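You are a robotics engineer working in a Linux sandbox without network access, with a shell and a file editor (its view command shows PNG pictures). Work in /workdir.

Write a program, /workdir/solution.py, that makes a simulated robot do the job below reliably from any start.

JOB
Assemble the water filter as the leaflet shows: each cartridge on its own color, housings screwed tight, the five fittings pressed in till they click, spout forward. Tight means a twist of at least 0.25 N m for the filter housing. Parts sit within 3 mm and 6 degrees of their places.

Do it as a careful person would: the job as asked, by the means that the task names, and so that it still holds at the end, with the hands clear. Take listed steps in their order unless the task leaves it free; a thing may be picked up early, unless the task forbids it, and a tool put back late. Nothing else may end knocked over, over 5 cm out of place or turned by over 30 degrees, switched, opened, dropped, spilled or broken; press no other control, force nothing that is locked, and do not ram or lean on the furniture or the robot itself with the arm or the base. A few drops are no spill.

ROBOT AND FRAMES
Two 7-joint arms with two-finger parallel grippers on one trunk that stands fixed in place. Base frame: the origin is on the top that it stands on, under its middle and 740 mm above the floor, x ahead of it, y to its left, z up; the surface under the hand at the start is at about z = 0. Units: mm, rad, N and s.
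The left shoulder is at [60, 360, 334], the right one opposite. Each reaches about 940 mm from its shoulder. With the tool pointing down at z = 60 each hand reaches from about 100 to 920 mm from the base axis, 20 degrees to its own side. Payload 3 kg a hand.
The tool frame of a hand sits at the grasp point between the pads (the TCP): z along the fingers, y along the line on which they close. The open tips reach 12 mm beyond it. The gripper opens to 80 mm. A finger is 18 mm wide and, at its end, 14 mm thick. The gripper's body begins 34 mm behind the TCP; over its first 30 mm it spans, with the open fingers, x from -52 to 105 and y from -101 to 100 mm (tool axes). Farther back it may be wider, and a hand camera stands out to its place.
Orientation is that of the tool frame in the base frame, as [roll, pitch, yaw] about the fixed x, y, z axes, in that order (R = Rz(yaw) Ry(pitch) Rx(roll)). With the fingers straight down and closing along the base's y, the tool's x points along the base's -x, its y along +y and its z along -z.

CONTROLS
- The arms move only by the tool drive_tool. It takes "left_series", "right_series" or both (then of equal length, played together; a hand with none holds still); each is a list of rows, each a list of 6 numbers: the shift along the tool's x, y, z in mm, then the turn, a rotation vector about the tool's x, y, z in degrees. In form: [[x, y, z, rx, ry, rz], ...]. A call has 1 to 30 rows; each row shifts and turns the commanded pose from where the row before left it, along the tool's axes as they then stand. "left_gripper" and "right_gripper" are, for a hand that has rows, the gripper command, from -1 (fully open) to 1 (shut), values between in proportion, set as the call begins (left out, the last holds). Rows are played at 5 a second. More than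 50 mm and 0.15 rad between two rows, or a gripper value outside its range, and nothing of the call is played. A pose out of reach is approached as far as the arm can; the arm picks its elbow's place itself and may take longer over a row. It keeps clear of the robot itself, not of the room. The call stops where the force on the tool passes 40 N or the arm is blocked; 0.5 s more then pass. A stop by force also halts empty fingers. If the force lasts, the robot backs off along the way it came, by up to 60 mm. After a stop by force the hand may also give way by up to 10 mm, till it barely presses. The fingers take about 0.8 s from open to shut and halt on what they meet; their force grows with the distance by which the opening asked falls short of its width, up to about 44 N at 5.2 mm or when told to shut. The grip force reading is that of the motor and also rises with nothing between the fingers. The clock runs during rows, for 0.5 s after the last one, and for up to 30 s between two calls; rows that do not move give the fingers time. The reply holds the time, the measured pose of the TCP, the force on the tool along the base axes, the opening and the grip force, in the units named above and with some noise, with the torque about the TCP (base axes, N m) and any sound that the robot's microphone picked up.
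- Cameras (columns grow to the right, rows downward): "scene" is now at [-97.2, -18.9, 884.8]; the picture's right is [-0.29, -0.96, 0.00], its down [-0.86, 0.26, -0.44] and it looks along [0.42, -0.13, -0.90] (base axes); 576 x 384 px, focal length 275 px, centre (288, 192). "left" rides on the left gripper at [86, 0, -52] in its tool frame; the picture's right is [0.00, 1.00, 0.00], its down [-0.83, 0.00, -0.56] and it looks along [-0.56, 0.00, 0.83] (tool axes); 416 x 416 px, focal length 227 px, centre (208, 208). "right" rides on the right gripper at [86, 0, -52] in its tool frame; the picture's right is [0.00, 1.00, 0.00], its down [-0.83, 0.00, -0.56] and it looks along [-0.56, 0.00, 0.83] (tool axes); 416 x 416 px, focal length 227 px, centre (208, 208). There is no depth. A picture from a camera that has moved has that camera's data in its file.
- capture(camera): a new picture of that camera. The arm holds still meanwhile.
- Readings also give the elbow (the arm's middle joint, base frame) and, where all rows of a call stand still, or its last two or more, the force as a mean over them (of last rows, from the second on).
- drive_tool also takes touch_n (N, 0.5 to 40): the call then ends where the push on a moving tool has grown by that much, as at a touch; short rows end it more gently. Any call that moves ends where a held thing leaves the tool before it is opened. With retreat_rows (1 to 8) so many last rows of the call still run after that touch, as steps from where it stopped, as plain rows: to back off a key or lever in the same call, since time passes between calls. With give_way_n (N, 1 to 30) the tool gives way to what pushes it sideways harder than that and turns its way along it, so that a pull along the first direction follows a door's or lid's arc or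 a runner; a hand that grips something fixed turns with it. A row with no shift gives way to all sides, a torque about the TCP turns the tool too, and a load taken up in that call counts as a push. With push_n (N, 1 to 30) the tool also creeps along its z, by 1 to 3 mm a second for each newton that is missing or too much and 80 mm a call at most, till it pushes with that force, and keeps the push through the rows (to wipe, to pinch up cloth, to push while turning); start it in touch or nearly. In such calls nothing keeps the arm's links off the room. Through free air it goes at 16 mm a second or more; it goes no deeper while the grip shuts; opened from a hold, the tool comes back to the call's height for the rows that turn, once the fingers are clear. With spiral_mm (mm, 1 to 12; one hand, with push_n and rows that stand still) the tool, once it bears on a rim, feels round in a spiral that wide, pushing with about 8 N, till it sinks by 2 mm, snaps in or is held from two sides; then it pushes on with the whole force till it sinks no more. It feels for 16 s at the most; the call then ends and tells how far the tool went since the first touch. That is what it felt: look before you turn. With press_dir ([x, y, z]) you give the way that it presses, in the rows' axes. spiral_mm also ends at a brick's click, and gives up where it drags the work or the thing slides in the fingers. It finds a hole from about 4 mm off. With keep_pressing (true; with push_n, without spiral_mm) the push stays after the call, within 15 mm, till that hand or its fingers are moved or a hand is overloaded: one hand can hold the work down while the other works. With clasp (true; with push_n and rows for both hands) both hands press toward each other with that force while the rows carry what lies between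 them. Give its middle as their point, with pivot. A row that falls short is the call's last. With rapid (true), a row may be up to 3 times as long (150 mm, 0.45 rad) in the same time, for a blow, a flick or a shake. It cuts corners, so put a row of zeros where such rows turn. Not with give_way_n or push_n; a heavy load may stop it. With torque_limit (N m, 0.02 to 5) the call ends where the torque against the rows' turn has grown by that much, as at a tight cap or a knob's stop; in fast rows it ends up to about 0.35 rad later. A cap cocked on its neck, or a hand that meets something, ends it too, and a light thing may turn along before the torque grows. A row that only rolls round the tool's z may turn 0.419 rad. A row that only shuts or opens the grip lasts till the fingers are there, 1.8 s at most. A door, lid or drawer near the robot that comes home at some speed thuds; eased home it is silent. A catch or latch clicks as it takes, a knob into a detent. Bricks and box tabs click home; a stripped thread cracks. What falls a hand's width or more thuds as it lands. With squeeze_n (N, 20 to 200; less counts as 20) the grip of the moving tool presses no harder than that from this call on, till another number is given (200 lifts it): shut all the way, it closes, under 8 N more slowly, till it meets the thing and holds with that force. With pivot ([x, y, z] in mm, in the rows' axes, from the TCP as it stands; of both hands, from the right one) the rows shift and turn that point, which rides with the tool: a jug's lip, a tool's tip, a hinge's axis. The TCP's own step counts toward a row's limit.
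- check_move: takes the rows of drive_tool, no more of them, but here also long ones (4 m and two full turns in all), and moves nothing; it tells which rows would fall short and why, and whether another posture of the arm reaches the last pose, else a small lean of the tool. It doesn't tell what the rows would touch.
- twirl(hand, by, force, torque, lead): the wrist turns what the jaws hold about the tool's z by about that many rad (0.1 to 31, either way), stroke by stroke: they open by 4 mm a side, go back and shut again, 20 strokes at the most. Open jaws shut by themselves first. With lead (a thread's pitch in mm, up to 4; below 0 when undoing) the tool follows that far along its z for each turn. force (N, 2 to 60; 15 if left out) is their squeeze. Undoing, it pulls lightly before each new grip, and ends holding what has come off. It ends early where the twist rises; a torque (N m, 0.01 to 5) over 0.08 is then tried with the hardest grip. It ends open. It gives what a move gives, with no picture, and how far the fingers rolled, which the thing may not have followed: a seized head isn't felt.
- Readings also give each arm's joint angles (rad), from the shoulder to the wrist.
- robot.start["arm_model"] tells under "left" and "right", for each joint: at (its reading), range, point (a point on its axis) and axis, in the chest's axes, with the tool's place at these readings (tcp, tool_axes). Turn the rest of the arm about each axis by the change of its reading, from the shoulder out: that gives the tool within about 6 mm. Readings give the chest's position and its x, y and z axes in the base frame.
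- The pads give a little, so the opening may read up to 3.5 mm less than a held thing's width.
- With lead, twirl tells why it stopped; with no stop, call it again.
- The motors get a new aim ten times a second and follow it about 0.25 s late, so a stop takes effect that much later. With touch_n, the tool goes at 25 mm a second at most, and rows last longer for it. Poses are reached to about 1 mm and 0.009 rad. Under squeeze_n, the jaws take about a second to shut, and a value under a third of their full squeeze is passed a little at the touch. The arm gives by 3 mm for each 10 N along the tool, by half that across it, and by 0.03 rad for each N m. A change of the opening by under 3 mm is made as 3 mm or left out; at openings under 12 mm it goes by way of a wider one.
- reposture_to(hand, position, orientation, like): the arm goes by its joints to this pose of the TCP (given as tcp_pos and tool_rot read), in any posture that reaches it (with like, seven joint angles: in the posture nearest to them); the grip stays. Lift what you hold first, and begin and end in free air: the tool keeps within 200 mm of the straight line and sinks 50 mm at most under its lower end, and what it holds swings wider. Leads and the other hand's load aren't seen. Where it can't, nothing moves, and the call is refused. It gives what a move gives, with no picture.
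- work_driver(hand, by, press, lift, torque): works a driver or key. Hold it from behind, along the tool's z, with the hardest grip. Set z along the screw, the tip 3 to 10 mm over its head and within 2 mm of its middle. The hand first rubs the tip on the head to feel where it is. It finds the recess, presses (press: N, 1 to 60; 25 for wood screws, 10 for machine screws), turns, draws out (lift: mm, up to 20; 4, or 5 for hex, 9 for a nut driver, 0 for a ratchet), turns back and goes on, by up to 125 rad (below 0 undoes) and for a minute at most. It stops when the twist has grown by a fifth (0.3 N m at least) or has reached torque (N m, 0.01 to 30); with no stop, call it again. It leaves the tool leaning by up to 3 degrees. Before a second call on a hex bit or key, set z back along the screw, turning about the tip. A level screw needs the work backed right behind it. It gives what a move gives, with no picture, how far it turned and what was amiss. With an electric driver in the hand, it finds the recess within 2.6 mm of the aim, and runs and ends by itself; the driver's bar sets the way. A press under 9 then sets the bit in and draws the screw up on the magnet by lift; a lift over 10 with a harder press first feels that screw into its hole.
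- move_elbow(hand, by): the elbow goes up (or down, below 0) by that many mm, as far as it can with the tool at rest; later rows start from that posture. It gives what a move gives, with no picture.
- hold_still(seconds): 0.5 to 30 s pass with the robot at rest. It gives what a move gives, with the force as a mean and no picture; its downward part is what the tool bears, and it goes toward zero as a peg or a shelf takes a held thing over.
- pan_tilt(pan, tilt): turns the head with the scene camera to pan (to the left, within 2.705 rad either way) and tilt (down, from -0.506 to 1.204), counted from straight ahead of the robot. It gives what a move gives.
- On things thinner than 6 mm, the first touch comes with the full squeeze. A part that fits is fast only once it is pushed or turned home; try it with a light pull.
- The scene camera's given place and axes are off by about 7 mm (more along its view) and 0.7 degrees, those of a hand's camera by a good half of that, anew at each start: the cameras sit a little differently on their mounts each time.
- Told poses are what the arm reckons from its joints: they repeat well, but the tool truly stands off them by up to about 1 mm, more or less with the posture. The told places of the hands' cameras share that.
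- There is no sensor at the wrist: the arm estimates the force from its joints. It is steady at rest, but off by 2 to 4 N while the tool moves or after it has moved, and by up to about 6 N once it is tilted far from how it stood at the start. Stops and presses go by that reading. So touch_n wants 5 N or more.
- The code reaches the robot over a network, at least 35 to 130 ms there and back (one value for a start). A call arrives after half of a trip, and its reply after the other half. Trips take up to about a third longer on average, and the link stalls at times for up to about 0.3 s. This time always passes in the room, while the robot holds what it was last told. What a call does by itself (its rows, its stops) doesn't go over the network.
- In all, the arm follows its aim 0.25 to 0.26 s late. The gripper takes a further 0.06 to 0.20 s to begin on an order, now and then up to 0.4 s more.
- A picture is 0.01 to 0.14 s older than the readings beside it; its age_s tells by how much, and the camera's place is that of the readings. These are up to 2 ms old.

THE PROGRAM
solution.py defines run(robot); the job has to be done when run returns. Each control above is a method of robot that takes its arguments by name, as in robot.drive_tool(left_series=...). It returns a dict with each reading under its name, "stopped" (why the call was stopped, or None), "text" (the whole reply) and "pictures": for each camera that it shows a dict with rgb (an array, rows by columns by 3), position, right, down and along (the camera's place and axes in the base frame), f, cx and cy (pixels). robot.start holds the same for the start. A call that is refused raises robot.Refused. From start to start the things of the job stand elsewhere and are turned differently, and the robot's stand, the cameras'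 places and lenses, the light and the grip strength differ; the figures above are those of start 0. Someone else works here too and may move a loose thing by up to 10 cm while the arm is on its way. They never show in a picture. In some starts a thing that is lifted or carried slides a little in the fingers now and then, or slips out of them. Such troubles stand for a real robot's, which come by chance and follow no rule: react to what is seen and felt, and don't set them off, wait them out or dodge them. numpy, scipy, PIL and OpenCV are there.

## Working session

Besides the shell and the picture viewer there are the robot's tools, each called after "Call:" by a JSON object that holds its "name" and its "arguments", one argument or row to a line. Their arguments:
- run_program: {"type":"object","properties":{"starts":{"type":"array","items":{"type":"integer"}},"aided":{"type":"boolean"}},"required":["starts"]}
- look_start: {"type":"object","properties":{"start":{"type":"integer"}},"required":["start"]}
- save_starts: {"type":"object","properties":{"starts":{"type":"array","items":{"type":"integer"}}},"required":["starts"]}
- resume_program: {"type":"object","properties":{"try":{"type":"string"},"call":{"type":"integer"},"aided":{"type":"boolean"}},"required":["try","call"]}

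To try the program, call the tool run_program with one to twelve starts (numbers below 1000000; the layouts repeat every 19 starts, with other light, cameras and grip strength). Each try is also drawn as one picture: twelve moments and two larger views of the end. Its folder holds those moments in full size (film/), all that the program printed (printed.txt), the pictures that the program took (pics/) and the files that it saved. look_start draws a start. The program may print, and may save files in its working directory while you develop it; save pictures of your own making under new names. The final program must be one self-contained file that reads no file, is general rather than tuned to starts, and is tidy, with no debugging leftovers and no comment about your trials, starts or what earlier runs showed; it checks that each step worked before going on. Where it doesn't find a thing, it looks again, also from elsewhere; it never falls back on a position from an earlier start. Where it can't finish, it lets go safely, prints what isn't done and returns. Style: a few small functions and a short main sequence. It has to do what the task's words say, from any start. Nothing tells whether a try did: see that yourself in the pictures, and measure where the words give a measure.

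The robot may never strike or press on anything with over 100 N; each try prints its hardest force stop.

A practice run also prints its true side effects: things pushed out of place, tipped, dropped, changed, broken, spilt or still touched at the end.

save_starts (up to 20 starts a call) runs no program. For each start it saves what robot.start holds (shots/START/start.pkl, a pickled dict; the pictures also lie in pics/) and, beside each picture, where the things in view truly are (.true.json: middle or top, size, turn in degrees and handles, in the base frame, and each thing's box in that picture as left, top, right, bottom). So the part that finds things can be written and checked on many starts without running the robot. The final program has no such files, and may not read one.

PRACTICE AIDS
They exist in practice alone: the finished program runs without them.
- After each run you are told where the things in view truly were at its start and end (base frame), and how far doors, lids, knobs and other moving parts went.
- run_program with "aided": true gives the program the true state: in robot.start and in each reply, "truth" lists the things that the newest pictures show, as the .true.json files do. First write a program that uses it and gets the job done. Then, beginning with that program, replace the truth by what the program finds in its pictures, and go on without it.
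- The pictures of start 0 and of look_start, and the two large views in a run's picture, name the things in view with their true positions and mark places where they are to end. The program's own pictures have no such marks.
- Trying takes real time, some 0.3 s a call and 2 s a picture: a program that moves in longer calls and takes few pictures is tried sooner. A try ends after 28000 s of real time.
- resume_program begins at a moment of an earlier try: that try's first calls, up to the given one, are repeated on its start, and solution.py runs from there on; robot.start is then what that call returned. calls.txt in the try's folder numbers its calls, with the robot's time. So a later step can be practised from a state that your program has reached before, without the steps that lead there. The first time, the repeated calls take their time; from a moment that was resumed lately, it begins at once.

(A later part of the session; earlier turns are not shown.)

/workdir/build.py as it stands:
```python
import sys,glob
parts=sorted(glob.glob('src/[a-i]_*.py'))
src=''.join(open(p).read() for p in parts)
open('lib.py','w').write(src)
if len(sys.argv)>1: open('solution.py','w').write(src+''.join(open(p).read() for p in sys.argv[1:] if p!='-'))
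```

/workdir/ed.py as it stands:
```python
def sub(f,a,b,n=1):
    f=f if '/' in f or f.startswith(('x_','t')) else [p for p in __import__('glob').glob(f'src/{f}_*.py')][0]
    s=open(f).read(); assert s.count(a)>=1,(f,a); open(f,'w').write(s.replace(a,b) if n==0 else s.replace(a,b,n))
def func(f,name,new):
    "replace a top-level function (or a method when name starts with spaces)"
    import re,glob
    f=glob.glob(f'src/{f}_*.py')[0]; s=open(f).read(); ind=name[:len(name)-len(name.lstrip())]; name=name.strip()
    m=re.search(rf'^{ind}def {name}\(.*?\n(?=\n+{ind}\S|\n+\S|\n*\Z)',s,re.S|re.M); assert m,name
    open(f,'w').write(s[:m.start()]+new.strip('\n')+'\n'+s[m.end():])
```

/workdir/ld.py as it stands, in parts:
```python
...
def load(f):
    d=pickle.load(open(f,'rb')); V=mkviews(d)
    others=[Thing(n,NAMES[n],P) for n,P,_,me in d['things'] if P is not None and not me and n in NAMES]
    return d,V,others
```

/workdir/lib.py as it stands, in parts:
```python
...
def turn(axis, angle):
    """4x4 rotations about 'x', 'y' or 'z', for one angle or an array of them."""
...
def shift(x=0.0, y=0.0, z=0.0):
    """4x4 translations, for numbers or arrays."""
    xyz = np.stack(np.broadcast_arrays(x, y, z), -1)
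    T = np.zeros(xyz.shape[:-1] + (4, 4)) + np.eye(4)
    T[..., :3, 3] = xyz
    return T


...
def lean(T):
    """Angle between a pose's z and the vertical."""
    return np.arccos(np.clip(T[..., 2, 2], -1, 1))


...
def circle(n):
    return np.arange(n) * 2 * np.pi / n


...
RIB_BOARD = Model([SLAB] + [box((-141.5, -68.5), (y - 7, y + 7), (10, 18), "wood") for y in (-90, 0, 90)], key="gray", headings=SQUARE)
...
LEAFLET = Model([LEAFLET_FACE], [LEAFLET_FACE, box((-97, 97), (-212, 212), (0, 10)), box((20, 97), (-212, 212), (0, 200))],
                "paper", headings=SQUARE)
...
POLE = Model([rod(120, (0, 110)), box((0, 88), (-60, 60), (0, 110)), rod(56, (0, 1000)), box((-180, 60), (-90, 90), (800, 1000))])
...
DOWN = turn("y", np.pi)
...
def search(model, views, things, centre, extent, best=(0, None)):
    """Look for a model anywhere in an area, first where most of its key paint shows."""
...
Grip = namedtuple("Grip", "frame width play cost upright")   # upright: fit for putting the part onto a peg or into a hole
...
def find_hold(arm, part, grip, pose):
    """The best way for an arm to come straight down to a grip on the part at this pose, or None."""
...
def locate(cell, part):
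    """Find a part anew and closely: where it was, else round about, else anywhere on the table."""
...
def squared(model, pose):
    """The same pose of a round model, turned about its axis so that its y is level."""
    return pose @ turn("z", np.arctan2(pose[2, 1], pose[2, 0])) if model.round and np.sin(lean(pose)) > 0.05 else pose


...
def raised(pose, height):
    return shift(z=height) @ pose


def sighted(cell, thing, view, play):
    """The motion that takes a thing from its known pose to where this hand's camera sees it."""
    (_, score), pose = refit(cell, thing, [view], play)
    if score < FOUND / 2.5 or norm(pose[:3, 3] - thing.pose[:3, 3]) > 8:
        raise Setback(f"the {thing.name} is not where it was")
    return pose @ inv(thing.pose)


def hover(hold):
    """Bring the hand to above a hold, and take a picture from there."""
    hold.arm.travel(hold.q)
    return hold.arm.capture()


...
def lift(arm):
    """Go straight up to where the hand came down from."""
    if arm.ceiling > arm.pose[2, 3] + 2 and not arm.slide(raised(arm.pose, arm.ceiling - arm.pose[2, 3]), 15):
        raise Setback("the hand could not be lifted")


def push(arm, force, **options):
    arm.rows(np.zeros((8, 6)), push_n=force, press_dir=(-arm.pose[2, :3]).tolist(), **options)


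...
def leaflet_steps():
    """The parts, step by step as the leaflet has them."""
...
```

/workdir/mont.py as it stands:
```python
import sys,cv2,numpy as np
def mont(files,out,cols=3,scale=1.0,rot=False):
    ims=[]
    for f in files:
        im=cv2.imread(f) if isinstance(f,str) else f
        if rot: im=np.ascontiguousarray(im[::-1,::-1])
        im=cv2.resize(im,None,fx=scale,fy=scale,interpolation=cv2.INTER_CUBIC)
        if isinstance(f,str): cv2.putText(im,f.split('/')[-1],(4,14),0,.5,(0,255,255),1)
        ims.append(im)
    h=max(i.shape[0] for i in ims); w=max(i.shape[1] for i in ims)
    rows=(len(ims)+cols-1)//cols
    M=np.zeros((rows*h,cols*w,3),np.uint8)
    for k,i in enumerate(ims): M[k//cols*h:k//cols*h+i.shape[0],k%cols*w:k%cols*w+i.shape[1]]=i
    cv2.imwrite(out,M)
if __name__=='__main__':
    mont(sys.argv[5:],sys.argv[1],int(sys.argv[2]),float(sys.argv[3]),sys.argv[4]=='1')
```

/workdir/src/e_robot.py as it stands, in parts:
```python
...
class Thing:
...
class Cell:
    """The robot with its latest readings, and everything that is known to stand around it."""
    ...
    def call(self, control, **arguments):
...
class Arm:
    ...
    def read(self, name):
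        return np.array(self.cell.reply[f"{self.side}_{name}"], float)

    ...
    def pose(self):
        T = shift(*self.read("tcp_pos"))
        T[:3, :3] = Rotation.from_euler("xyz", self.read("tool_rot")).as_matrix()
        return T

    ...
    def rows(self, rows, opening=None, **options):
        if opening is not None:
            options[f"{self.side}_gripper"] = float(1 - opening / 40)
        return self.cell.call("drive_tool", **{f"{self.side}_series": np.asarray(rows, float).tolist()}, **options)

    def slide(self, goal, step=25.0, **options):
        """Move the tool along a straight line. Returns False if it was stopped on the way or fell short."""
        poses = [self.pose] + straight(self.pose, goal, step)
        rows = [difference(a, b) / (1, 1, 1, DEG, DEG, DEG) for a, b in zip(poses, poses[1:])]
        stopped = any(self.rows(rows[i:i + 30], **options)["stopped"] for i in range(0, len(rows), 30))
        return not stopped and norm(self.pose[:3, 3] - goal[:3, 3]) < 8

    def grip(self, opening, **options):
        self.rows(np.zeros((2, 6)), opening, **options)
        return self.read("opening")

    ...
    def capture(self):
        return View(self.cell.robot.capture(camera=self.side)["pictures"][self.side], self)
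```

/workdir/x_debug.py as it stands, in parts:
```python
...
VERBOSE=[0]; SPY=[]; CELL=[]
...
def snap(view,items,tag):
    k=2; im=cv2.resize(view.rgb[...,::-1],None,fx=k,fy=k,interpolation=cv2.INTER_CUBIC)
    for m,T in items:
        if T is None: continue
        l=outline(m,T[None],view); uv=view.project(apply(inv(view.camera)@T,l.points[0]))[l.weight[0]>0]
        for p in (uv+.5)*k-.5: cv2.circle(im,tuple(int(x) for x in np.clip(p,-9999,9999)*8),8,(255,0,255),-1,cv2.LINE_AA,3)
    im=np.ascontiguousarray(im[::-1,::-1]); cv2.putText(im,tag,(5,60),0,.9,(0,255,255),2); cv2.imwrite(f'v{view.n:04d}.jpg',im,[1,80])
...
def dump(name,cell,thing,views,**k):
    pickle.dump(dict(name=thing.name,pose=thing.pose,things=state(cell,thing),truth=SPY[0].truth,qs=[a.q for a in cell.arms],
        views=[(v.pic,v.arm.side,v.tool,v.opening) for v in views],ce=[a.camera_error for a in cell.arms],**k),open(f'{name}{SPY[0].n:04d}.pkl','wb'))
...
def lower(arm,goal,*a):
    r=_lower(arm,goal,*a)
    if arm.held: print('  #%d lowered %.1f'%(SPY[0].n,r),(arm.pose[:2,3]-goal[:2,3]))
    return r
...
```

View /workdir/v/m.png

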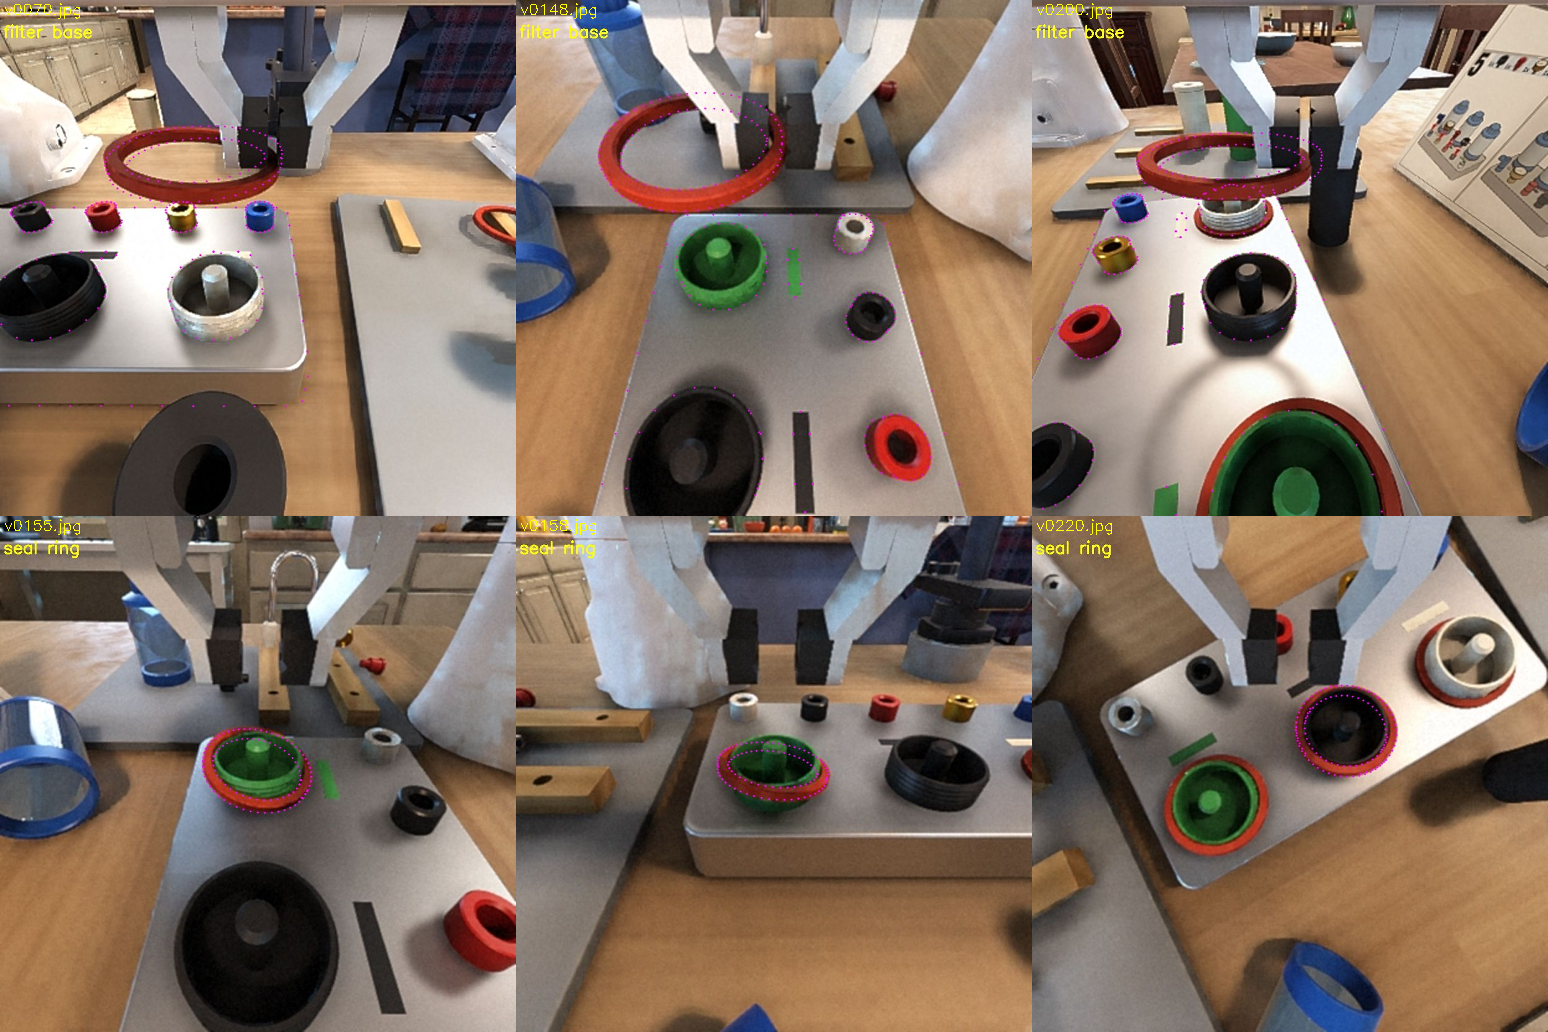

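```bash
cd /workdir && cat > trg.py <<'EOF'
import sys,glob,re
for run in sorted(sum([glob.glob(f'runs/{r}_start*') for r in sys.argv[1:]],[])):
    try: L=open(run+'/out.txt').read().split('\n')
    except: continue
    for i,l in enumerate(L):
        if 'MOVE seal ring' in l:
            o=run[5:]+' '+re.search(r'(right|left) tilt \S+',l).group(0)
            for m in L[i+1:i+14]:
                if 'MOVE' in m: break
                if 'refit seal' in m: o+=' | pick '+re.search(r'err (\[.*?\])',m).group(1) if 'err' in m else ''
                if ' drive' in m: o+=' z'+re.search(r'\[\s*\S+\s+\S+\s+(\S+?)\s*\]',m).group(1)+' op'+re.search(r'op (\S+)',m).group(1)
                if 'held seal' in m: o+=' | held '+re.search(r'(\S+>\S+) by',m).group(1)+re.search(r' lean.*',m).group(0)
                if 'refit filter base' in m and 'base' not in o: o+=' base'+(re.search(r'err (\[.*?\])',m).group(1) if 'err' in m else '')
                if 'SETBACK' in m: o+=' '+m.split('SETBACK')[1]; break
                if 'see seal' in m: o+=' => '+m.split('tilt')[-1]; break
            print(re.sub(r' +',' ',o))
EOF
python3 trg.py 010 011 012 017
```

```text
012_start1 right tilt -15 | pick [-0.9 0.4 -0.5] | held 0.39>0.61 lean 1 err [-2.2 -2.1 1.8] tilt 0 base[-1.1 1.3 -0.5] z69. op4.0 => 0 
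012_start1 left tilt -15 | pick [ 2.3 0.3 -0.5] | held 0.45>0.45 lean 1 err [-1.2 -0.9 0.5] tilt 1 base[-0. -1.8 -0.5] z68.8 op4.3 => 0 
012_start1 left tilt 0 | pick [ 1.1 1.1 -0.5] z86.5 op0.0 it slipped out of the fingers
012_start1 left tilt 0 | pick [ 0.7 -1.2 0.2] | held 0.54>0.62 lean 1 err [-0.2 0.5 -0. ] tilt 1 base[-0. 0.4 -0.5] z66.9 op4.7 => 0 
012_start11 right tilt 0 | pick [-1.9 1.1 -0.5] | held 0.16>0.57 lean 2 err [ 0.7 4.8 -3.1] tilt 0 base[-1.9 0.9 -0.5] z67.4 op4.8 => 0 
012_start11 right tilt 0 | pick [-1.9 1. -0.5] | held 0.17>0.47 lean 2 err [ 0.6 -0.8 -1.5] tilt 0 base[-1.9 0.7 -0.5] z67.4 op5.0 => 0 
012_start11 right tilt 15 | pick [-2. 0.8 -0.5] it slipped out of the fingers
012_start11 left tilt 0 | pick [ 1.8 -1.3 -4.5] the hand met something on its way down
012_start11 left tilt 0 | pick [ 0.5 0.2 -0.2] | held 0.38>0.58 lean 1 err [ 0.4 -0.2 0.9] tilt 0 base[-0.7 0.2 -0.5] z67.5 op4.6 => 0 
012_start13 right tilt 0 | pick [ 2.7 0.6 -0.5] | held 0.13>0.55 lean 1 err [-0.5 0. 0.8] tilt 0 base[ 1.4 0.1 -0.5] z67.5 op4.7 => 0 
012_start13 right tilt 0 | pick [ 2.1 0.8 -0.5] the hand met something on its way down
012_start13 right tilt 15 | pick [ 0.5 -0.3 -0.5] | held 0.10>0.60 lean 1 err [0.7 0.4 3.8] tilt 0 base[ 2.2 0.3 -0.5] z71.1 op3.1 => 0 
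012_start13 right tilt 0 | pick [ 1.9 1.2 -0.1] | held 0.24>0.50 lean 0 err [-0.2 2.9 -1.3] tilt 1 base[ 1.3 0.2 -0.5] z67.5 op5.0 => 0 
012_start17 right tilt 0 | pick [ 1.5 -0.7 0.3] | held 0.37>0.50 lean 3 err [ 1.4 -1.4 1.4] tilt 2 base[ 1.3 -1.6 -0.5] z68.3 op5.0 => 0 
012_start17 left tilt 0 | pick [-0.2 0.7 -0. ] | held 0.37>0.56 lean 3 err [-1.4 0.8 -1. ] tilt 1 base[-0.2 -0. -0.5] z67.2 op4.8 => 0 
012_start17 left tilt 0 | pick [-0.9 1.6 -0.5] | held 0.38>0.64 lean 1 err [-0.5 -0.5 0.5] tilt 0 base[-0.9 -0.8 -0.5] z67.3 op4.7 => 0 
012_start4 right tilt 0 | pick [-1.3 1.5 -0.5] | held 0.27>0.50 lean 0 err [-2.4 1.1 2. ] tilt 0 base[-1.8 0.9 -0.5] z67.7 op5.1 => 0 
012_start4 right tilt 0 | pick [-0.7 1.9 -0.5] it slipped out of the fingers
012_start4 left tilt 0 | pick [-0.4 0.3 -0.5] | held 0.41>0.61 lean 1 err [-1.2 -1. -0.4] tilt 0 base[-0.3 0.1 -0.5] z67.3 op4.8 => 0 
012_start8 right tilt 15 | pick [ 2.5 -0. -0.5] the hand met something on its way down
017_start19 right tilt -15 | pick [-2.5 -1.4 -0.5] z32.4 op12.5 | held 0.06>0.28 lean 0 err [-0.9 -0.3 1.1] tilt 6 base[-2.3 -0.2 -0.5] z69.6 op3.6 => 0 
017_start19 right tilt -15 | pick [-2.9 -0.2 0.3] z33.8 op11.8 z54. op0.0 it slipped out of the fingers
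017_start19 left tilt 0 | pick [ 0.5 -0.7 -0.5] | held 0.45>0.48 lean 1 err [ 0.3 -1.5 -0. ] tilt 0 base[-0.9 0.3 -0.5] z67.6 op5.5 => 13 
017_start19 right tilt -15 | pick [-2.8 -0.9 -0.5] z32.7 op12.0 | held 0.16>0.39 lean 5 err [-1.2 -5.5 2.5] tilt 6 base[-2.8 -0. -0.5] z69.4 op3.5 => 12 
017_start19 left tilt 15 | pick [ 0.9 1.4 -1.2] z75.1 op10.4 the hand met something on its way down
017_start20 right tilt -15 | pick [-1. -0. -0.5] z32.5 op12.5 z33.6 op3.8 | held 0.40>0.63 lean 1 err [-2.7 -1.2 0.9] tilt 1 base[-2.1 0.4 -0.5] z69.8 op3.8 => 0 
017_start20 left tilt 15 | pick [ 0.9 -0.6 -0.5] z31.9 op12.5 | held 0.15>0.45 lean 8 err [ 1.8 -1.1 2.7] tilt 8 base[ 0.3 -0. -0.5] z68.9 op4.3 => 0 
017_start20 left tilt 0 | pick [ 1.5 0.1 -0.5] z30.2 op12.2 | held 0.42>0.52 lean 2 err [ 0.1 1.9 -0.8] tilt 0 base[-0.3 0.4 -0.5] z67.2 op4.8 => 0 
017_start23 right tilt 15 | pick [-1.1 -1.2 -0.5] the fingers did not close on it
017_start23 right tilt -15 | pick [-1.4 -2.5 -0.5] | held 0.15>0.45 lean 4 err [-1.5 -1.2 0.3] tilt 4 base[-1.8 -2.8 -0.5] z68.7 op5.1 => 0 
017_start23 left tilt 15 | pick [ 0.3 0.4 -0.5] z32.2 op11.7 it slipped out of the fingers
017_start23 right tilt 15 | pick [-0.9 -1.5 -0.5] z73.2 op0.0 it slipped out of the fingers
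017_start23 left tilt 0 | pick [ 0.1 0.7 -0.5] z22.4 op12.0 | held 0.51>0.52 lean 0 err [ 0.4 0.2 -0.4] tilt 0 base[-0.4 0.6 -0.5] z67.6 op4.8 => 0 
017_start23 right tilt 0 | pick [ 0.3 -2. -0.5] | held 0.19>0.60 lean 1 err [-0.7 -3.5 0.1] tilt 1 base[-1.5 -2.9 -0.5] z67.2 op5.3 => 0 
017_start26 right tilt -15 | pick [-1.3 -0. -0.5] the fingers did not close on it
017_start26 left tilt -15 | pick [ 1.8 -0.7 0.7] | held 0.04>0.51 lean 8 err [ 1.9 0.1 -1.1] tilt 10 base[-1.7 -0.7 -0.5] z69.4 op4.4 => 14 
017_start26 right tilt -15 | pick [-0.3 -0.9 2. ] z70.6 op12.0 the hand met something on its way down
017_start26 right tilt -15 | pick [-1.7 0.3 -0.5] | held 0.06>0.52 lean 3 err [ 1.1 1. -1.5] tilt 5 base[-1.6 -0.7 -0.5] z69. op3.4 => 13 
017_start26 right tilt 15 | pick [-2. -0.9 -0.3] z70.8 op10.1 the hand met something on its way down
017_start26 right tilt 0 | pick [ 443.4 -360.8 -46.5] z25.1 op13.0 the hand met something on its way down
017_start26 left tilt -15 | pick [-2.3 1.9 -0.5] | held 0.07>0.51 lean 4 err [-1. 4.2 1.5] tilt 4 base[-0.5 1.6 -0.5] z69.4 op4.2 => 0 
017_start26 right tilt 35 | pick [-1.8 -0.7 -0.7] z71.1 op12.5 the hand met something on its way down
017_start27 right tilt -15 | pick [ 2.2 0.3 -0.5] | held 0.06>0.41 lean 4 err [ 2.1 -0.9 2.9] tilt 4 base[ 0.9 -0.2 -0.5] z69.2 op4.8 => 0 
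017_start27 left tilt -15 | pick [-0.7 -0.8 -0.2] z31.5 op12.4 | held 0.24>0.48 lean 1 err [-1. -0.2 -0.1] tilt 2 base[-0.6 -0.1 -0.5] z69.2 op3.4 => 0 
017_start27 left tilt 15 | pick [ 0.3 -0.2 -0.5] z32.2 op12.4 | held 0.24>0.54 lean 15 err [-0.8 0.1 -0.6] tilt 14 base[-0.6 0.2 -0.5] z69.1 op4.2 => 0 
017_start30 right tilt 0 | pick [1.5 1.2 0.1] z30.7 op11.4 | held 0.13>0.47 lean 2 err [ 5. -2.6 0.2] tilt 1 base[ 2.3 -0.2 -0.5] z67.4 op4.8 => 0 
017_start30 right tilt 0 | pick [0.2 1. 0.1] z30.6 op11.9 | held 0.06>0.46 lean 2 err [ 4.6 -0.2 0.6] tilt 1 base[ 1.9 0.2 -0.5] z67.3 op5.3 => 0 
017_start30 right tilt -15 | pick [1.4 0.9 0.9] | held 0.26>0.49 lean 2 err [2.1 1.5 1.7] tilt 2 base[ 1.4 1.4 -0.5] z84.8 op4.4 => 0 
017_start34 right tilt 0 | pick [ 2.4 0. -0.5] z30.2 op12.2 | held 0.20>0.46 lean 3 err [-1.2 4.5 -1.6] tilt 1 base[ 0.7 -0.2 -0.5] z67.5 op5.0 => 0 
017_start34 right tilt 15 | pick [ 0.1 0.4 -0.2] z31.4 op12.1 | held 0.14>0.52 lean 2 err [ 1.6 4.8 -3.4] tilt 1 base[ 1.9 0.2 -0.5] z69. op4.9 => 0 
017_start34 right tilt 15 | pick [ 1.1 -0.6 -0.1] the hand met something on its way down
017_start34 right tilt 15 | pick [ 2.1 0. -0.5] z32.4 op11.9 | held 0.08>0.52 lean 5 err [1.8 0.1 3. ] tilt 6 base[ 0.2 0.4 -0.5] z69.4 op3.1 => 0 
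```

```bash
cd /workdir && sed -n 55,63p runs/017_start26/calls.txt | cut -c1-260; grep -n -B3 -A1 "did not close\|slipped\|met some" runs/017_start23/out.txt runs/017_start34/out.txt | grep -v survey | cut -c1-220 | head -70
```

```text
55 123.2 s reposture_to
56 124.7 s reposture_to
57 124.8 s capture
58 125.7 s drive_tool
59 128.0 s drive_tool
60 130.4 s drive_tool
61 131.6 s drive_tool
62 132.8 s drive_tool
63 134.2 s drive_tool
runs/017_start23/out.txt-19- #52 see seal ring 0.85 at [245. 255.  20.] lean 0 err [-0.6 -1.8 -0.5] tilt 0 
runs/017_start23/out.txt-20-#52 t110 MOVE seal ring: right tilt 15 w5/7 cost 0.9,0.0,1.9 rise 56,56 -> filter base [334. 135.  57.] lean 0
runs/017_start23/out.txt-21- #56 refit seal ring 0.72>0.79 by [-0.5  0.6  0. ] 0.0deg; at [245. 256.  20.] lean 0 err [-1.1 -1.2 -0.5] tilt 0
runs/017_start23/out.txt:22:  #60 SETBACK the fingers did not close on it
runs/017_start23/out.txt:23:seal ring: the fingers did not close on it
--
runs/017_start23/out.txt-51- #129 refit seal ring 0.55>0.79 by [0.9 0.9 0. ] 0.0deg; at [248. 437.  20.] lean 0 err [ 0.3  0.4 -0.5] tilt 0
runs/017_start23/out.txt-52-  #132 t266 drive l [274.6 444.7  32.2] F [-0.  1.  1.] op 11.7 stopped in row 8: touch
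runs/017_start23/out.txt-53-  #138 t277 repos l [460.9 477.2 173.4] F [-1.  2.  1.] op 0.0 stopped: the held thing left the tool
runs/017_start23/out.txt:54:  #138 SETBACK it slipped out of the fingers
runs/017_start23/out.txt:55:seal ring: it slipped out of the fingers
--
runs/017_start23/out.txt-72-#163 t333 MOVE seal ring: right tilt 15 w5/7 cost 0.9,0.0,1.9 rise 56,56 -> filter base [335. 135.  57.] lean 0
runs/017_start23/out.txt-73- #167 refit seal ring 0.74>0.79 by [-0.4  0.6  0. ] 0.0deg; at [241. 254.  20.] lean 0 err [-0.9 -1.5 -0.5] tilt 0
runs/017_start23/out.txt-74-  #172 t354 drive r [236.9 227.2  73.2] F [0. 1. 2.] op 0.0 stopped in row 4: the held thing left the tool
runs/017_start23/out.txt:75:  #172 SETBACK it slipped out of the fingers
runs/017_start23/out.txt:76:seal ring: it slipped out of the fingers
--
runs/017_start23/out.txt-252-#735 t1564 MOVE inlet elbow: right tilt 60 w34/10 cost 0.5,0.3,0.3 rise 44,80 -> peg board [ 319. -181.   14.] lean 0
runs/017_start23/out.txt-253- #741 refit inlet elbow 0.32>0.35 by [0.7 1.6 0. ] 0.0deg; at [ 551. -364.    9.] lean 90 hd -47 err [-0.6 -1.3  0. ] tilt 90 yaw 225
runs/017_start23/out.txt-254-  #749 t1592 repos r [ 544.1 -304.6  124.6] F [ 1. -1.  2.] op 0.0 stopped: the held thing left the tool
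runs/017_start23/out.txt:255:  #749 SETBACK it slipped out of the fingers
runs/017_start23/out.txt:256:inlet elbow: it slipped out of the fingers
--
runs/017_start34/out.txt-39- #111 see seal ring 0.78 at [217. 306.  21.] lean 0 err [ 0.3  0.7 -0.1] tilt 0 
runs/017_start34/out.txt-40-#111 t209 MOVE seal ring: right tilt 15 w5/7 cost 0.9,0.3,2.4 rise 164,56 -> filter base [ 335. -186.   57.] lean 0
runs/017_start34/out.txt-41- #116 refit seal ring 0.69>0.83 by [ 0.8 -1.3  0. ] 0.0deg; at [218. 304.  21.] lean 0 err [ 1.1 -0.6 -0.1] tilt 0
runs/017_start34/out.txt:42:  #118 SETBACK the hand met something on its way down
runs/017_start34/out.txt:43:seal ring: the hand met something on its way down
--
runs/017_start34/out.txt-242- #815 see filter spout 0.59 at [ 295. -490.   73.] lean 2 hd 2 err [ 0.9 -0.3 -0.7] tilt 2 yaw 0 
runs/017_start34/out.txt-243-#815 t1679 MOVE filter spout: right tilt -60 w61/10 cost 1.7,0.0,0.0 rise 56,44 -> None [ 554. -623.   10.] lean 90
runs/017_start34/out.txt-244- #820 refit filter spout 0.15>0.34 by [ 2.7 -2.9  0. ] 0.0deg; at [ 298. -493.   73.] lean 2 hd 2 err [ 3.6 -3.2 -0.7] tilt 2 yaw 0
runs/017_start34/out.txt:245:  #824 SETBACK the fingers did not close on it
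runs/017_start34/out.txt:246:flush stopper: the fingers did not close on it
```

```bash
cd /workdir && cat > x_res.py <<'EOF'


# ================================================================ resume helpers
def restore(path):
    """A cell with the things of a dump."""
    d=pickle.load(open(path,'rb')); cell=Cell(SPY[0]); steps=leaflet_steps(); parts=sum(steps,[])
    cell.all+=[Thing('unseen things',POLE),cell.base,cell.peg_board,Thing('rib board',RIB_BOARD),Thing('leaflet',LEAFLET)]+parts
    me=None
    for t,(n,P,(done,fast),it) in zip(cell.all,d['things']):
        assert t.name==n,(t.name,n); t.pose=P; t.fast=bool(fast); t.done=bool(done)
        if it: me=t
    for a,c in zip(cell.arms,d['ce']): a.camera_error=c
    if d.get('result') is not None and '/b' in path: me.pose=squared(me.model,d['result'])
    if 'left_tcp_pos' not in cell.reply: cell.call('hold_still',seconds=0.5)
    return cell,steps,me
def shot(arm,tag):
    v=arm.capture(); snap(v,[],tag)
EOF
cat > x_e1.py <<'EOF'
def _run(robot):
    VERBOSE[0]=1
    cell,steps,part=restore('/workdir/runs/017_start26/r0057.pkl'); arm=cell.arms[1]
    tool=raised(arm.pose,-56); top=arm.pose
    lower(arm,raised(tool,-4),12); shot(arm,'down')
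    arm.grip(0); shot(arm,'shut'); arm.grip(0); print(robot.last['text'])
    lift(arm); shot(arm,'lifted')
EOF
python3 build.py x_debug.py x_res.py x_e1.py
```

```text
(no output)
```

Call:
{"name": "resume_program", "arguments": {
  "try": "017_start26",
  "call": 57,
  "aided": true
}}

```text
start 26: the program ran to its end; ended at 134 s after 9 calls; force stops 0; side effects: none; picture: runs/018_start26/film.png
truly, at the start (base frame, mm): sediment cartridge middle [419.0, 483.0, 49.0], turned 28.0 degrees; carbon cartridge middle [471.0, 232.0, 39.0], turned -67.0 degrees; seal ring middle [238.0, 378.0, 21.0], turned -91.0 degrees; mineral cartridge middle [332.0, 473.0, 49.0], turned 78.0 degrees; filter housing middle [422.0, 50.0, 29.0], turned 117.0 degrees; filter housing middle [491.0, -216.0, 39.0], turned -36.0 degrees; filter housing middle [371.0, -186.0, 39.0], turned -6.0 degrees; inlet elbow middle [155.0, -216.0, 9.0], turned -56.0 degrees; pressure gauge middle [282.0, -292.0, 28.0], turned -171.0 degrees; flush stopper middle [165.0, -147.0, 16.0], turned 146.0 degrees; tap knob middle [381.0, -95.0, 26.0], turned -152.0 degrees; filter spout middle [294.0, -240.0, 74.0], turned -90.0 degrees; water filter leaflet middle [641.0, 175.0, 133.0], turned -91.0 degrees; gray rib board middle [345.0, 466.0, 9.0], turned -91.0 degrees; gray peg board middle [355.0, -155.0, 13.0], turned -90.0 degrees; red t-shirt middle [852.0, -188.0, 22.0], its own corners (two of the hem, then the upper outer ends) [[801.0, -194.0, 5.0], [820.0, -186.0, 2.0], [890.0, -245.0, 1.0], [768.0, -109.0, 1.0]], the middle of its top edge [900.0, -143.0, 2.0], 23% lying open
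truly, at the end (base frame, mm): seal ring middle [242.0, 558.0, 21.0], turned -91.0 degrees; sediment cartridge middle [419.0, 483.0, 49.0], turned 28.0 degrees; seal ring middle [240.0, 468.0, 21.0], turned -91.0 degrees; carbon cartridge middle [471.0, 232.0, 39.0], turned -67.0 degrees; seal ring middle [239.0, 377.0, 21.0], turned -93.0 degrees; mineral cartridge middle [332.0, 473.0, 49.0], turned 78.0 degrees; filter housing middle [422.0, 50.0, 29.0], turned 117.0 degrees; filter housing middle [371.0, -186.0, 39.0], turned -6.0 degrees; inlet elbow middle [155.0, -216.0, 9.0], turned -56.0 degrees; pressure gauge middle [282.0, -292.0, 28.0], turned -171.0 degrees; flush stopper middle [165.0, -147.0, 16.0], turned 146.0 degrees; tap knob middle [381.0, -95.0, 26.0], turned -152.0 degrees; filter spout middle [294.0, -240.0, 74.0], turned -90.0 degrees; gray rib board middle [345.0, 466.0, 9.0], turned -91.0 degrees; filter base middle [305.0, 150.0, 32.0], turned -90.0 degrees; water filter leaflet middle [641.0, 175.0, 133.0], turned -91.0 degrees
END t134 real 12 cpu 1 setbacks 0   #8 t134 drive r [223.8 354.1  87.4] F [ 0. -1. -0.] op 0.0
```

```bash
cd /workdir/runs/018_start26 && cat out.txt | cut -c1-200; python3 ../../mont.py ../../v/m.png 3 0.62 0 v*.jpg
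```

```text
  #1 t126 drive r [224.1 354.7  84. ] F [ 0. -0.  1.] op 12.5 
  #2 t128 drive r [223.7 354.7  40.5] F [-0. -1.  1.] op 12.5 
  #3 t130 drive r [224.  354.7  31.1] F [-2. -2.  4.] op 12.0 
  #5 t131 drive r [224.2 354.7  29.8] F [0. 1. 4.] op 0.0 
  #7 t133 drive r [224.1 354.6  29.8] F [0. 1. 4.] op 0.0 
time: 132.6
left_tcp_pos: [347.3, 803.7, 553.0]
left_tool_rot: [-2.803, 0.196, -2.669]
left_ft_force: [2.0, 0.4, -1.4]
left_mean force: [1.97, 0.34, -1.47]
left_wrist_torque: [-0.1, 0.33, -0.11]
left_opening: 80.1
left_grasp_force: 0.1
left_joint angles: [0.436, -0.387, -1.297, 1.602, 0.014, 1.597, -0.41]
left_elbow: [4.0, 474.2, 635.1]
right_tcp_pos: [224.1, 354.6, 29.8]
right_tool_rot: [-3.14, 0.257, -0.489]
right_ft_force: [0.1, 1.1, 3.8]
right_mean force: [0.28, 1.07, 3.76]
right_wrist_torque: [-0.07, 0.15, -0.04]
right_opening: 0.0
right_grasp_force: 22.1
right_joint angles: [0.78, 1.138, 0.696, 1.382, -0.525, 0.791, -1.154]
right_elbow: [244.8, -102.0, 409.1]
right joints allow a turn about the tool's z of: [0.349, -1.222]
chest position: [0.0, 0.1, 333.9]
chest axes: [[1.0, 0.0, 0.0], [0.0, 1.0, 0.0], [0.0, 0.0, 1.0]]
head pan, tilt: [0.276, 1.138]
  #8 t134 drive r [223.8 354.1  87.4] F [ 0. -1. -0.] op 0.0 
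END t134 real 12 cpu 1
```

View /workdir/v/m.png

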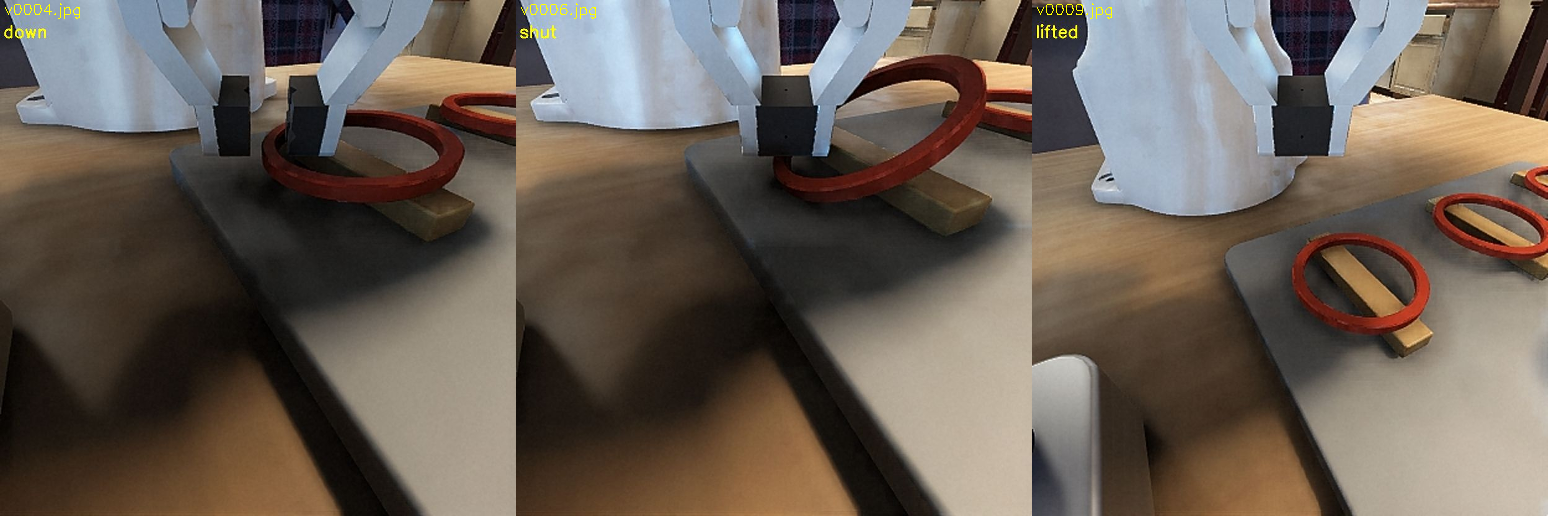

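```bash
cd /workdir && cat > x_e1.py <<'EOF'
def _run(robot):
    VERBOSE[0]=1
    cell,steps,part=restore('/workdir/runs/017_start19/b0212.pkl')
    for part,along in ((steps[0][1],True),(steps[0][2],False)):
        locate(cell,part)
        up=part.pose[:3,2]; print('up',up*100)
        grip=Grip(shift(z=18)@DOWN,50,2,0,True); seat=cell.seat(part)
        yaw=np.arctan2(up[1],up[0])+(np.pi/2 if along else 0)
        part.kind.symmetries=turn('z',circle(2))
        seat=shift(*seat[:3,3])@turn('z',yaw)
        hold=min(filter(None,[find_hold(a,part,grip,seat) for a in cell.arms]),key=lambda h:h.cost); arm=hold.arm
        print('closing',hold.tool[:3,1]*100)
        arm.grip(52); tool=sighted(cell,cell.base,hover(hold),(30,30,0,0,0,0.03))@hold.tool
        print('left',lower(arm,raised(tool,-2),20)); shot(arm,'touch'); push(arm,20); shot(arm,'pushed'); lift(arm)
        VERBOSE[0]=0; locate(cell,part); VERBOSE[0]=1
EOF
python3 build.py x_debug.py x_res.py x_e1.py; ls runs/017_start19/b02*
```

```text
runs/017_start19/b0212.pkl
runs/017_start19/b0241.pkl
runs/017_start19/b0252.pkl
runs/017_start19/b0268.pkl
runs/017_start19/b0279.pkl
runs/017_start19/b0295.pkl
```

Call:
{"name": "resume_program", "arguments": {
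  "try": "017_start19",
  "call": 212,
  "aided": true
}}

```text
start 19: the program ran to its end; ended at 452 s after 22 calls; force stops 0; side effects: none; picture: runs/019_start19/film.png
truly, at the start (base frame, mm): seal ring middle [198.0, 260.0, 21.0], turned -98.0 degrees; sediment cartridge middle [260.0, 186.0, 49.0], turned 95.0 degrees; seal ring middle [186.0, 171.0, 21.0], turned -98.0 degrees; carbon cartridge middle [367.0, -55.0, 39.0], turned -110.0 degrees; seal ring middle [174.0, 82.0, 21.0], turned -98.0 degrees; mineral cartridge middle [316.0, 132.0, 49.0], turned 79.0 degrees; filter housing middle [434.0, -270.0, 29.0], turned 34.0 degrees; filter housing middle [395.0, -455.0, 63.0], turned -90.0 degrees; filter housing middle [429.0, -558.0, 39.0], turned -146.0 degrees; inlet elbow middle [227.0, -452.0, 19.0], turned -91.0 degrees; pressure gauge middle [149.0, -612.0, 13.0], turned -24.0 degrees; flush stopper middle [134.0, -499.0, 14.0], turned 146.0 degrees; tap knob middle [311.0, -420.0, 25.0], turned -89.0 degrees; filter spout middle [244.0, -540.0, 74.0], turned -90.0 degrees; water filter leaflet middle [595.0, -150.0, 133.0], turned -90.0 degrees; filter base middle [255.0, -150.0, 32.0], turned -90.0 degrees
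truly, at the end (base frame, mm): seal ring middle [286.0, -150.0, 42.0], turned 178.0 degrees; sediment cartridge middle [260.0, 186.0, 49.0], turned 95.0 degrees; seal ring middle [285.0, -236.0, 49.0], turned -179.0 degrees; seal ring middle [285.0, -63.0, 42.0], turned -93.0 degrees; mineral cartridge middle [316.0, 132.0, 49.0], turned 79.0 degrees; filter housing middle [434.0, -270.0, 29.0], turned 34.0 degrees; filter housing middle [395.0, -455.0, 63.0], turned -90.0 degrees; filter housing middle [429.0, -558.0, 39.0], turned -146.0 degrees; inlet elbow middle [227.0, -452.0, 19.0], turned -91.0 degrees; tap knob middle [311.0, -420.0, 25.0], turned -89.0 degrees; filter spout middle [244.0, -540.0, 74.0], turned -90.0 degrees; filter base middle [255.0, -150.0, 32.0], turned -90.0 degrees; water filter leaflet middle [595.0, -150.0, 133.0], turned -90.0 degrees; gray peg board middle [305.0, -455.0, 13.0], turned -90.0 degrees; gray rib board middle [290.0, 157.0, 9.0], turned -98.0 degrees
CRASH
END t452 real 31 cpu 3 setbacks 1 <run_path>.Setback: the hand could not be lifted
```

```bash
cd /workdir/runs/019_start19; cat out.txt | cut -c1-220; python3 ../../mont.py ../../v/m.png 3 0.62 0 $(ls v*.jpg | tail -3)
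```

```text
 #6 refit filter base 0.35>0.41 by [-1.2  0.3  0. ] 0.0deg; at [ 253. -149.   32.] lean 0 hd -0 err [-2.1  0.9 -0.5] tilt 0 yaw 0
 #6 see seal ring 0.49 at [ 283. -150.   48.] lean 13 err [-2.3  0.4 -0.2] tilt 12 
up [-18.5  11.5  97.6]
closing [ 85.1 -52.6   0. ]
  #7 t428 drive l [347.4 803.5 552.7] F [ 2. -0.  1.] op 52.4 
 #15 refit filter base 0.42>0.50 by [-0.9 -0.2  0. ] 0.2deg; at [ 253. -150.   32.] lean 0 hd 0 err [-1.8  0.4 -0.5] tilt 0 yaw 0
  #16 t441 drive l [ 282.9 -149.8  132.4] F [0. 0. 1.] op 52.4 
  #17 t444 drive l [ 282.9 -149.3   75. ] F [-0.  0.  1.] op 52.4 
  #18 t447 drive l [ 282.7 -149.3   56.5] F [ 0. -0.  3.] op 52.4 
left 1.2999999999999972
  #20 t450 drive20 l [ 282.7 -149.3   56.4] F [-3.  5. 20.] op 52.4 
  #22 t452 drive l [ 282.8 -149.   128.5] F [ 2. -0. -1.] op 52.4 
  #22 SETBACK the hand could not be lifted
Traceback (most recent call last):
  File "solution.py", line 1713, in run
    try: _run(SPY[0])
         ~~~~^^^^^^^^
  File "solution.py", line 1748, in _run
    print('left',lower(arm,raised(tool,-2),20)); shot(arm,'touch'); push(arm,20); shot(arm,'pushed'); lift(arm)
                                                                                                      ~~~~^^^^^
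  File "solution.py", line 1402, in lift
    raise Setback("the hand could not be lifted")
<run_path>.Setback: the hand could not be lifted
END t452 real 31 cpu 3
```

View /workdir/v/m.png

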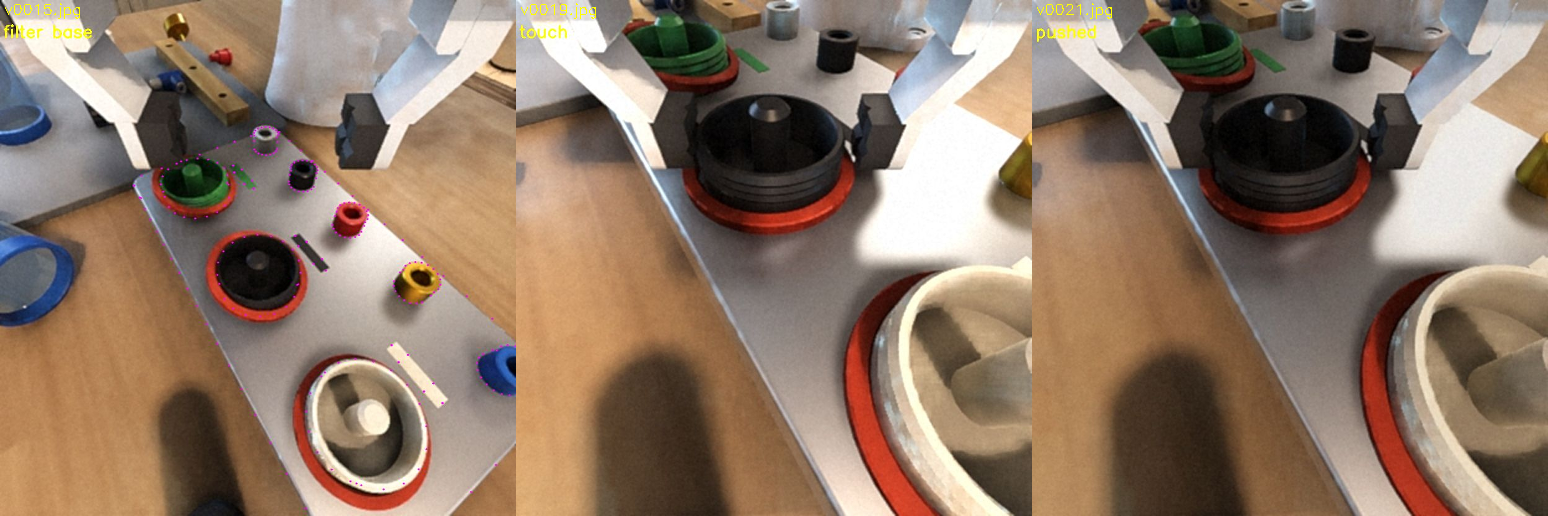

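```bash
cd /workdir; grep -h SETBACK runs/017_*/out.txt | sed 's/.*SETBACK//' | sort | uniq -c; python3 - <<'EOF'
from ed import *
sub('e','goal[:3, 3]) < 8','goal[:3, 3]) < 18')
EOF
cat > x_e1.py <<'EOF'
def _run(robot):
    VERBOSE[0]=1
    cell,steps,part=restore('/workdir/runs/017_start19/b0212.pkl')
    for part,along in ((steps[0][2],False),):
        VERBOSE[0]=0; locate(cell,part); VERBOSE[0]=1
        up=part.pose[:3,2]; print('up',up*100)
        grip=Grip(shift(z=18)@DOWN,50,2,0,True); seat=cell.seat(part)
        yaw=np.arctan2(up[1],up[0])+(np.pi/2 if along else 0)
        part.kind.symmetries=turn('z',circle(2))
        seat=shift(*seat[:3,3])@turn('z',yaw)
        hold=min(filter(None,[find_hold(a,part,grip,seat) for a in cell.arms]),key=lambda h:h.cost); arm=hold.arm
        print('closing',hold.tool[:3,1]*100)
        arm.grip(52); tool=sighted(cell,cell.base,hover(hold),(30,30,0,0,0,0.03))@hold.tool
        print('left',lower(arm,raised(tool,-2),20)); shot(arm,'touch'); push(arm,20); shot(arm,'pushed'); lift(arm)
    part=steps[0][0]; part.kind.symmetries=turn('z',circle(24)); grip=Grip(shift(z=12.6)@DOWN,59,9,0,True)
    hold=min(filter(None,[find_hold(a,part,grip,part.pose) for a in cell.arms]),key=lambda h:h.cost); arm=hold.arm
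    arm.grip(68); tool=sighted(cell,cell.base,hover(hold),(30,30,0,0,0,0.03))@hold.tool
    lower(arm,raised(tool,-2),20)
    for o in (57,0):
        arm.grip(o); print(arm.read('grasp_force')); shot(arm,'grip %d'%o)
    arm.rows([[0,0,-5,0,0,0]]*8); shot(arm,'up'); print(arm.read('grasp_force'))
EOF
python3 build.py x_debug.py x_res.py x_e1.py
```

```text
      3  a step of the leaflet could not be finished
      2  it did not go in
     10  it slipped out of the fingers
      5  it was not found
      2  the filter base is not where it was
      1  the filter base was not found
      3  the fingers did not close on it
     17  the hand could not be lifted
      7  the hand met something on its way down
```

Call:
{"name": "resume_program", "arguments": {
  "try": "017_start19",
  "call": 212,
  "aided": true
}}

```text
start 19: the program ran to its end; ended at 469 s after 32 calls; force stops 0; side effects: none; picture: runs/020_start19/film.png
truly, at the start (base frame, mm): seal ring middle [198.0, 260.0, 21.0], turned -98.0 degrees; sediment cartridge middle [260.0, 186.0, 49.0], turned 95.0 degrees; seal ring middle [186.0, 171.0, 21.0], turned -98.0 degrees; carbon cartridge middle [367.0, -55.0, 39.0], turned -110.0 degrees; seal ring middle [174.0, 82.0, 21.0], turned -98.0 degrees; mineral cartridge middle [316.0, 132.0, 49.0], turned 79.0 degrees; filter housing middle [434.0, -270.0, 29.0], turned 34.0 degrees; filter housing middle [395.0, -455.0, 63.0], turned -90.0 degrees; filter housing middle [429.0, -558.0, 39.0], turned -146.0 degrees; inlet elbow middle [227.0, -452.0, 19.0], turned -91.0 degrees; pressure gauge middle [149.0, -612.0, 13.0], turned -24.0 degrees; flush stopper middle [134.0, -499.0, 14.0], turned 146.0 degrees; tap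 knob middle [311.0, -420.0, 25.0], turned -89.0 degrees; filter spout middle [244.0, -540.0, 74.0], turned -90.0 degrees; water filter leaflet middle [595.0, -150.0, 133.0], turned -90.0 degrees; filter base middle [255.0, -150.0, 32.0], turned -90.0 degrees
truly, at the end (base frame, mm): seal ring middle [285.0, -150.0, 48.0], turned 178.0 degrees; sediment cartridge middle [260.0, 186.0, 49.0], turned 95.0 degrees; seal ring middle [286.0, -236.0, 42.0], turned -179.0 degrees; carbon cartridge middle [367.0, -55.0, 39.0], turned -110.0 degrees; seal ring middle [285.0, -63.0, 44.0], turned -90.0 degrees; mineral cartridge middle [316.0, 132.0, 49.0], turned 79.0 degrees; filter housing middle [434.0, -270.0, 29.0], turned 34.0 degrees; filter housing middle [395.0, -455.0, 63.0], turned -90.0 degrees; filter housing middle [429.0, -558.0, 39.0], turned -146.0 degrees; inlet elbow middle [227.0, -452.0, 19.0], turned -91.0 degrees; tap knob middle [311.0, -420.0, 25.0], turned -89.0 degrees; filter spout middle [244.0, -540.0, 74.0], turned -90.0 degrees; filter base middle [255.0, -150.0, 32.0], turned -90.0 degrees; gray rib board middle [290.0, 157.0, 9.0], turned -98.0 degrees; water filter leaflet middle [595.0, -150.0, 133.0], turned -90.0 degrees; gray peg board middle [305.0, -455.0, 13.0], turned -90.0 degrees
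END t469 real 64 cpu 3 setbacks 0 0.1
```

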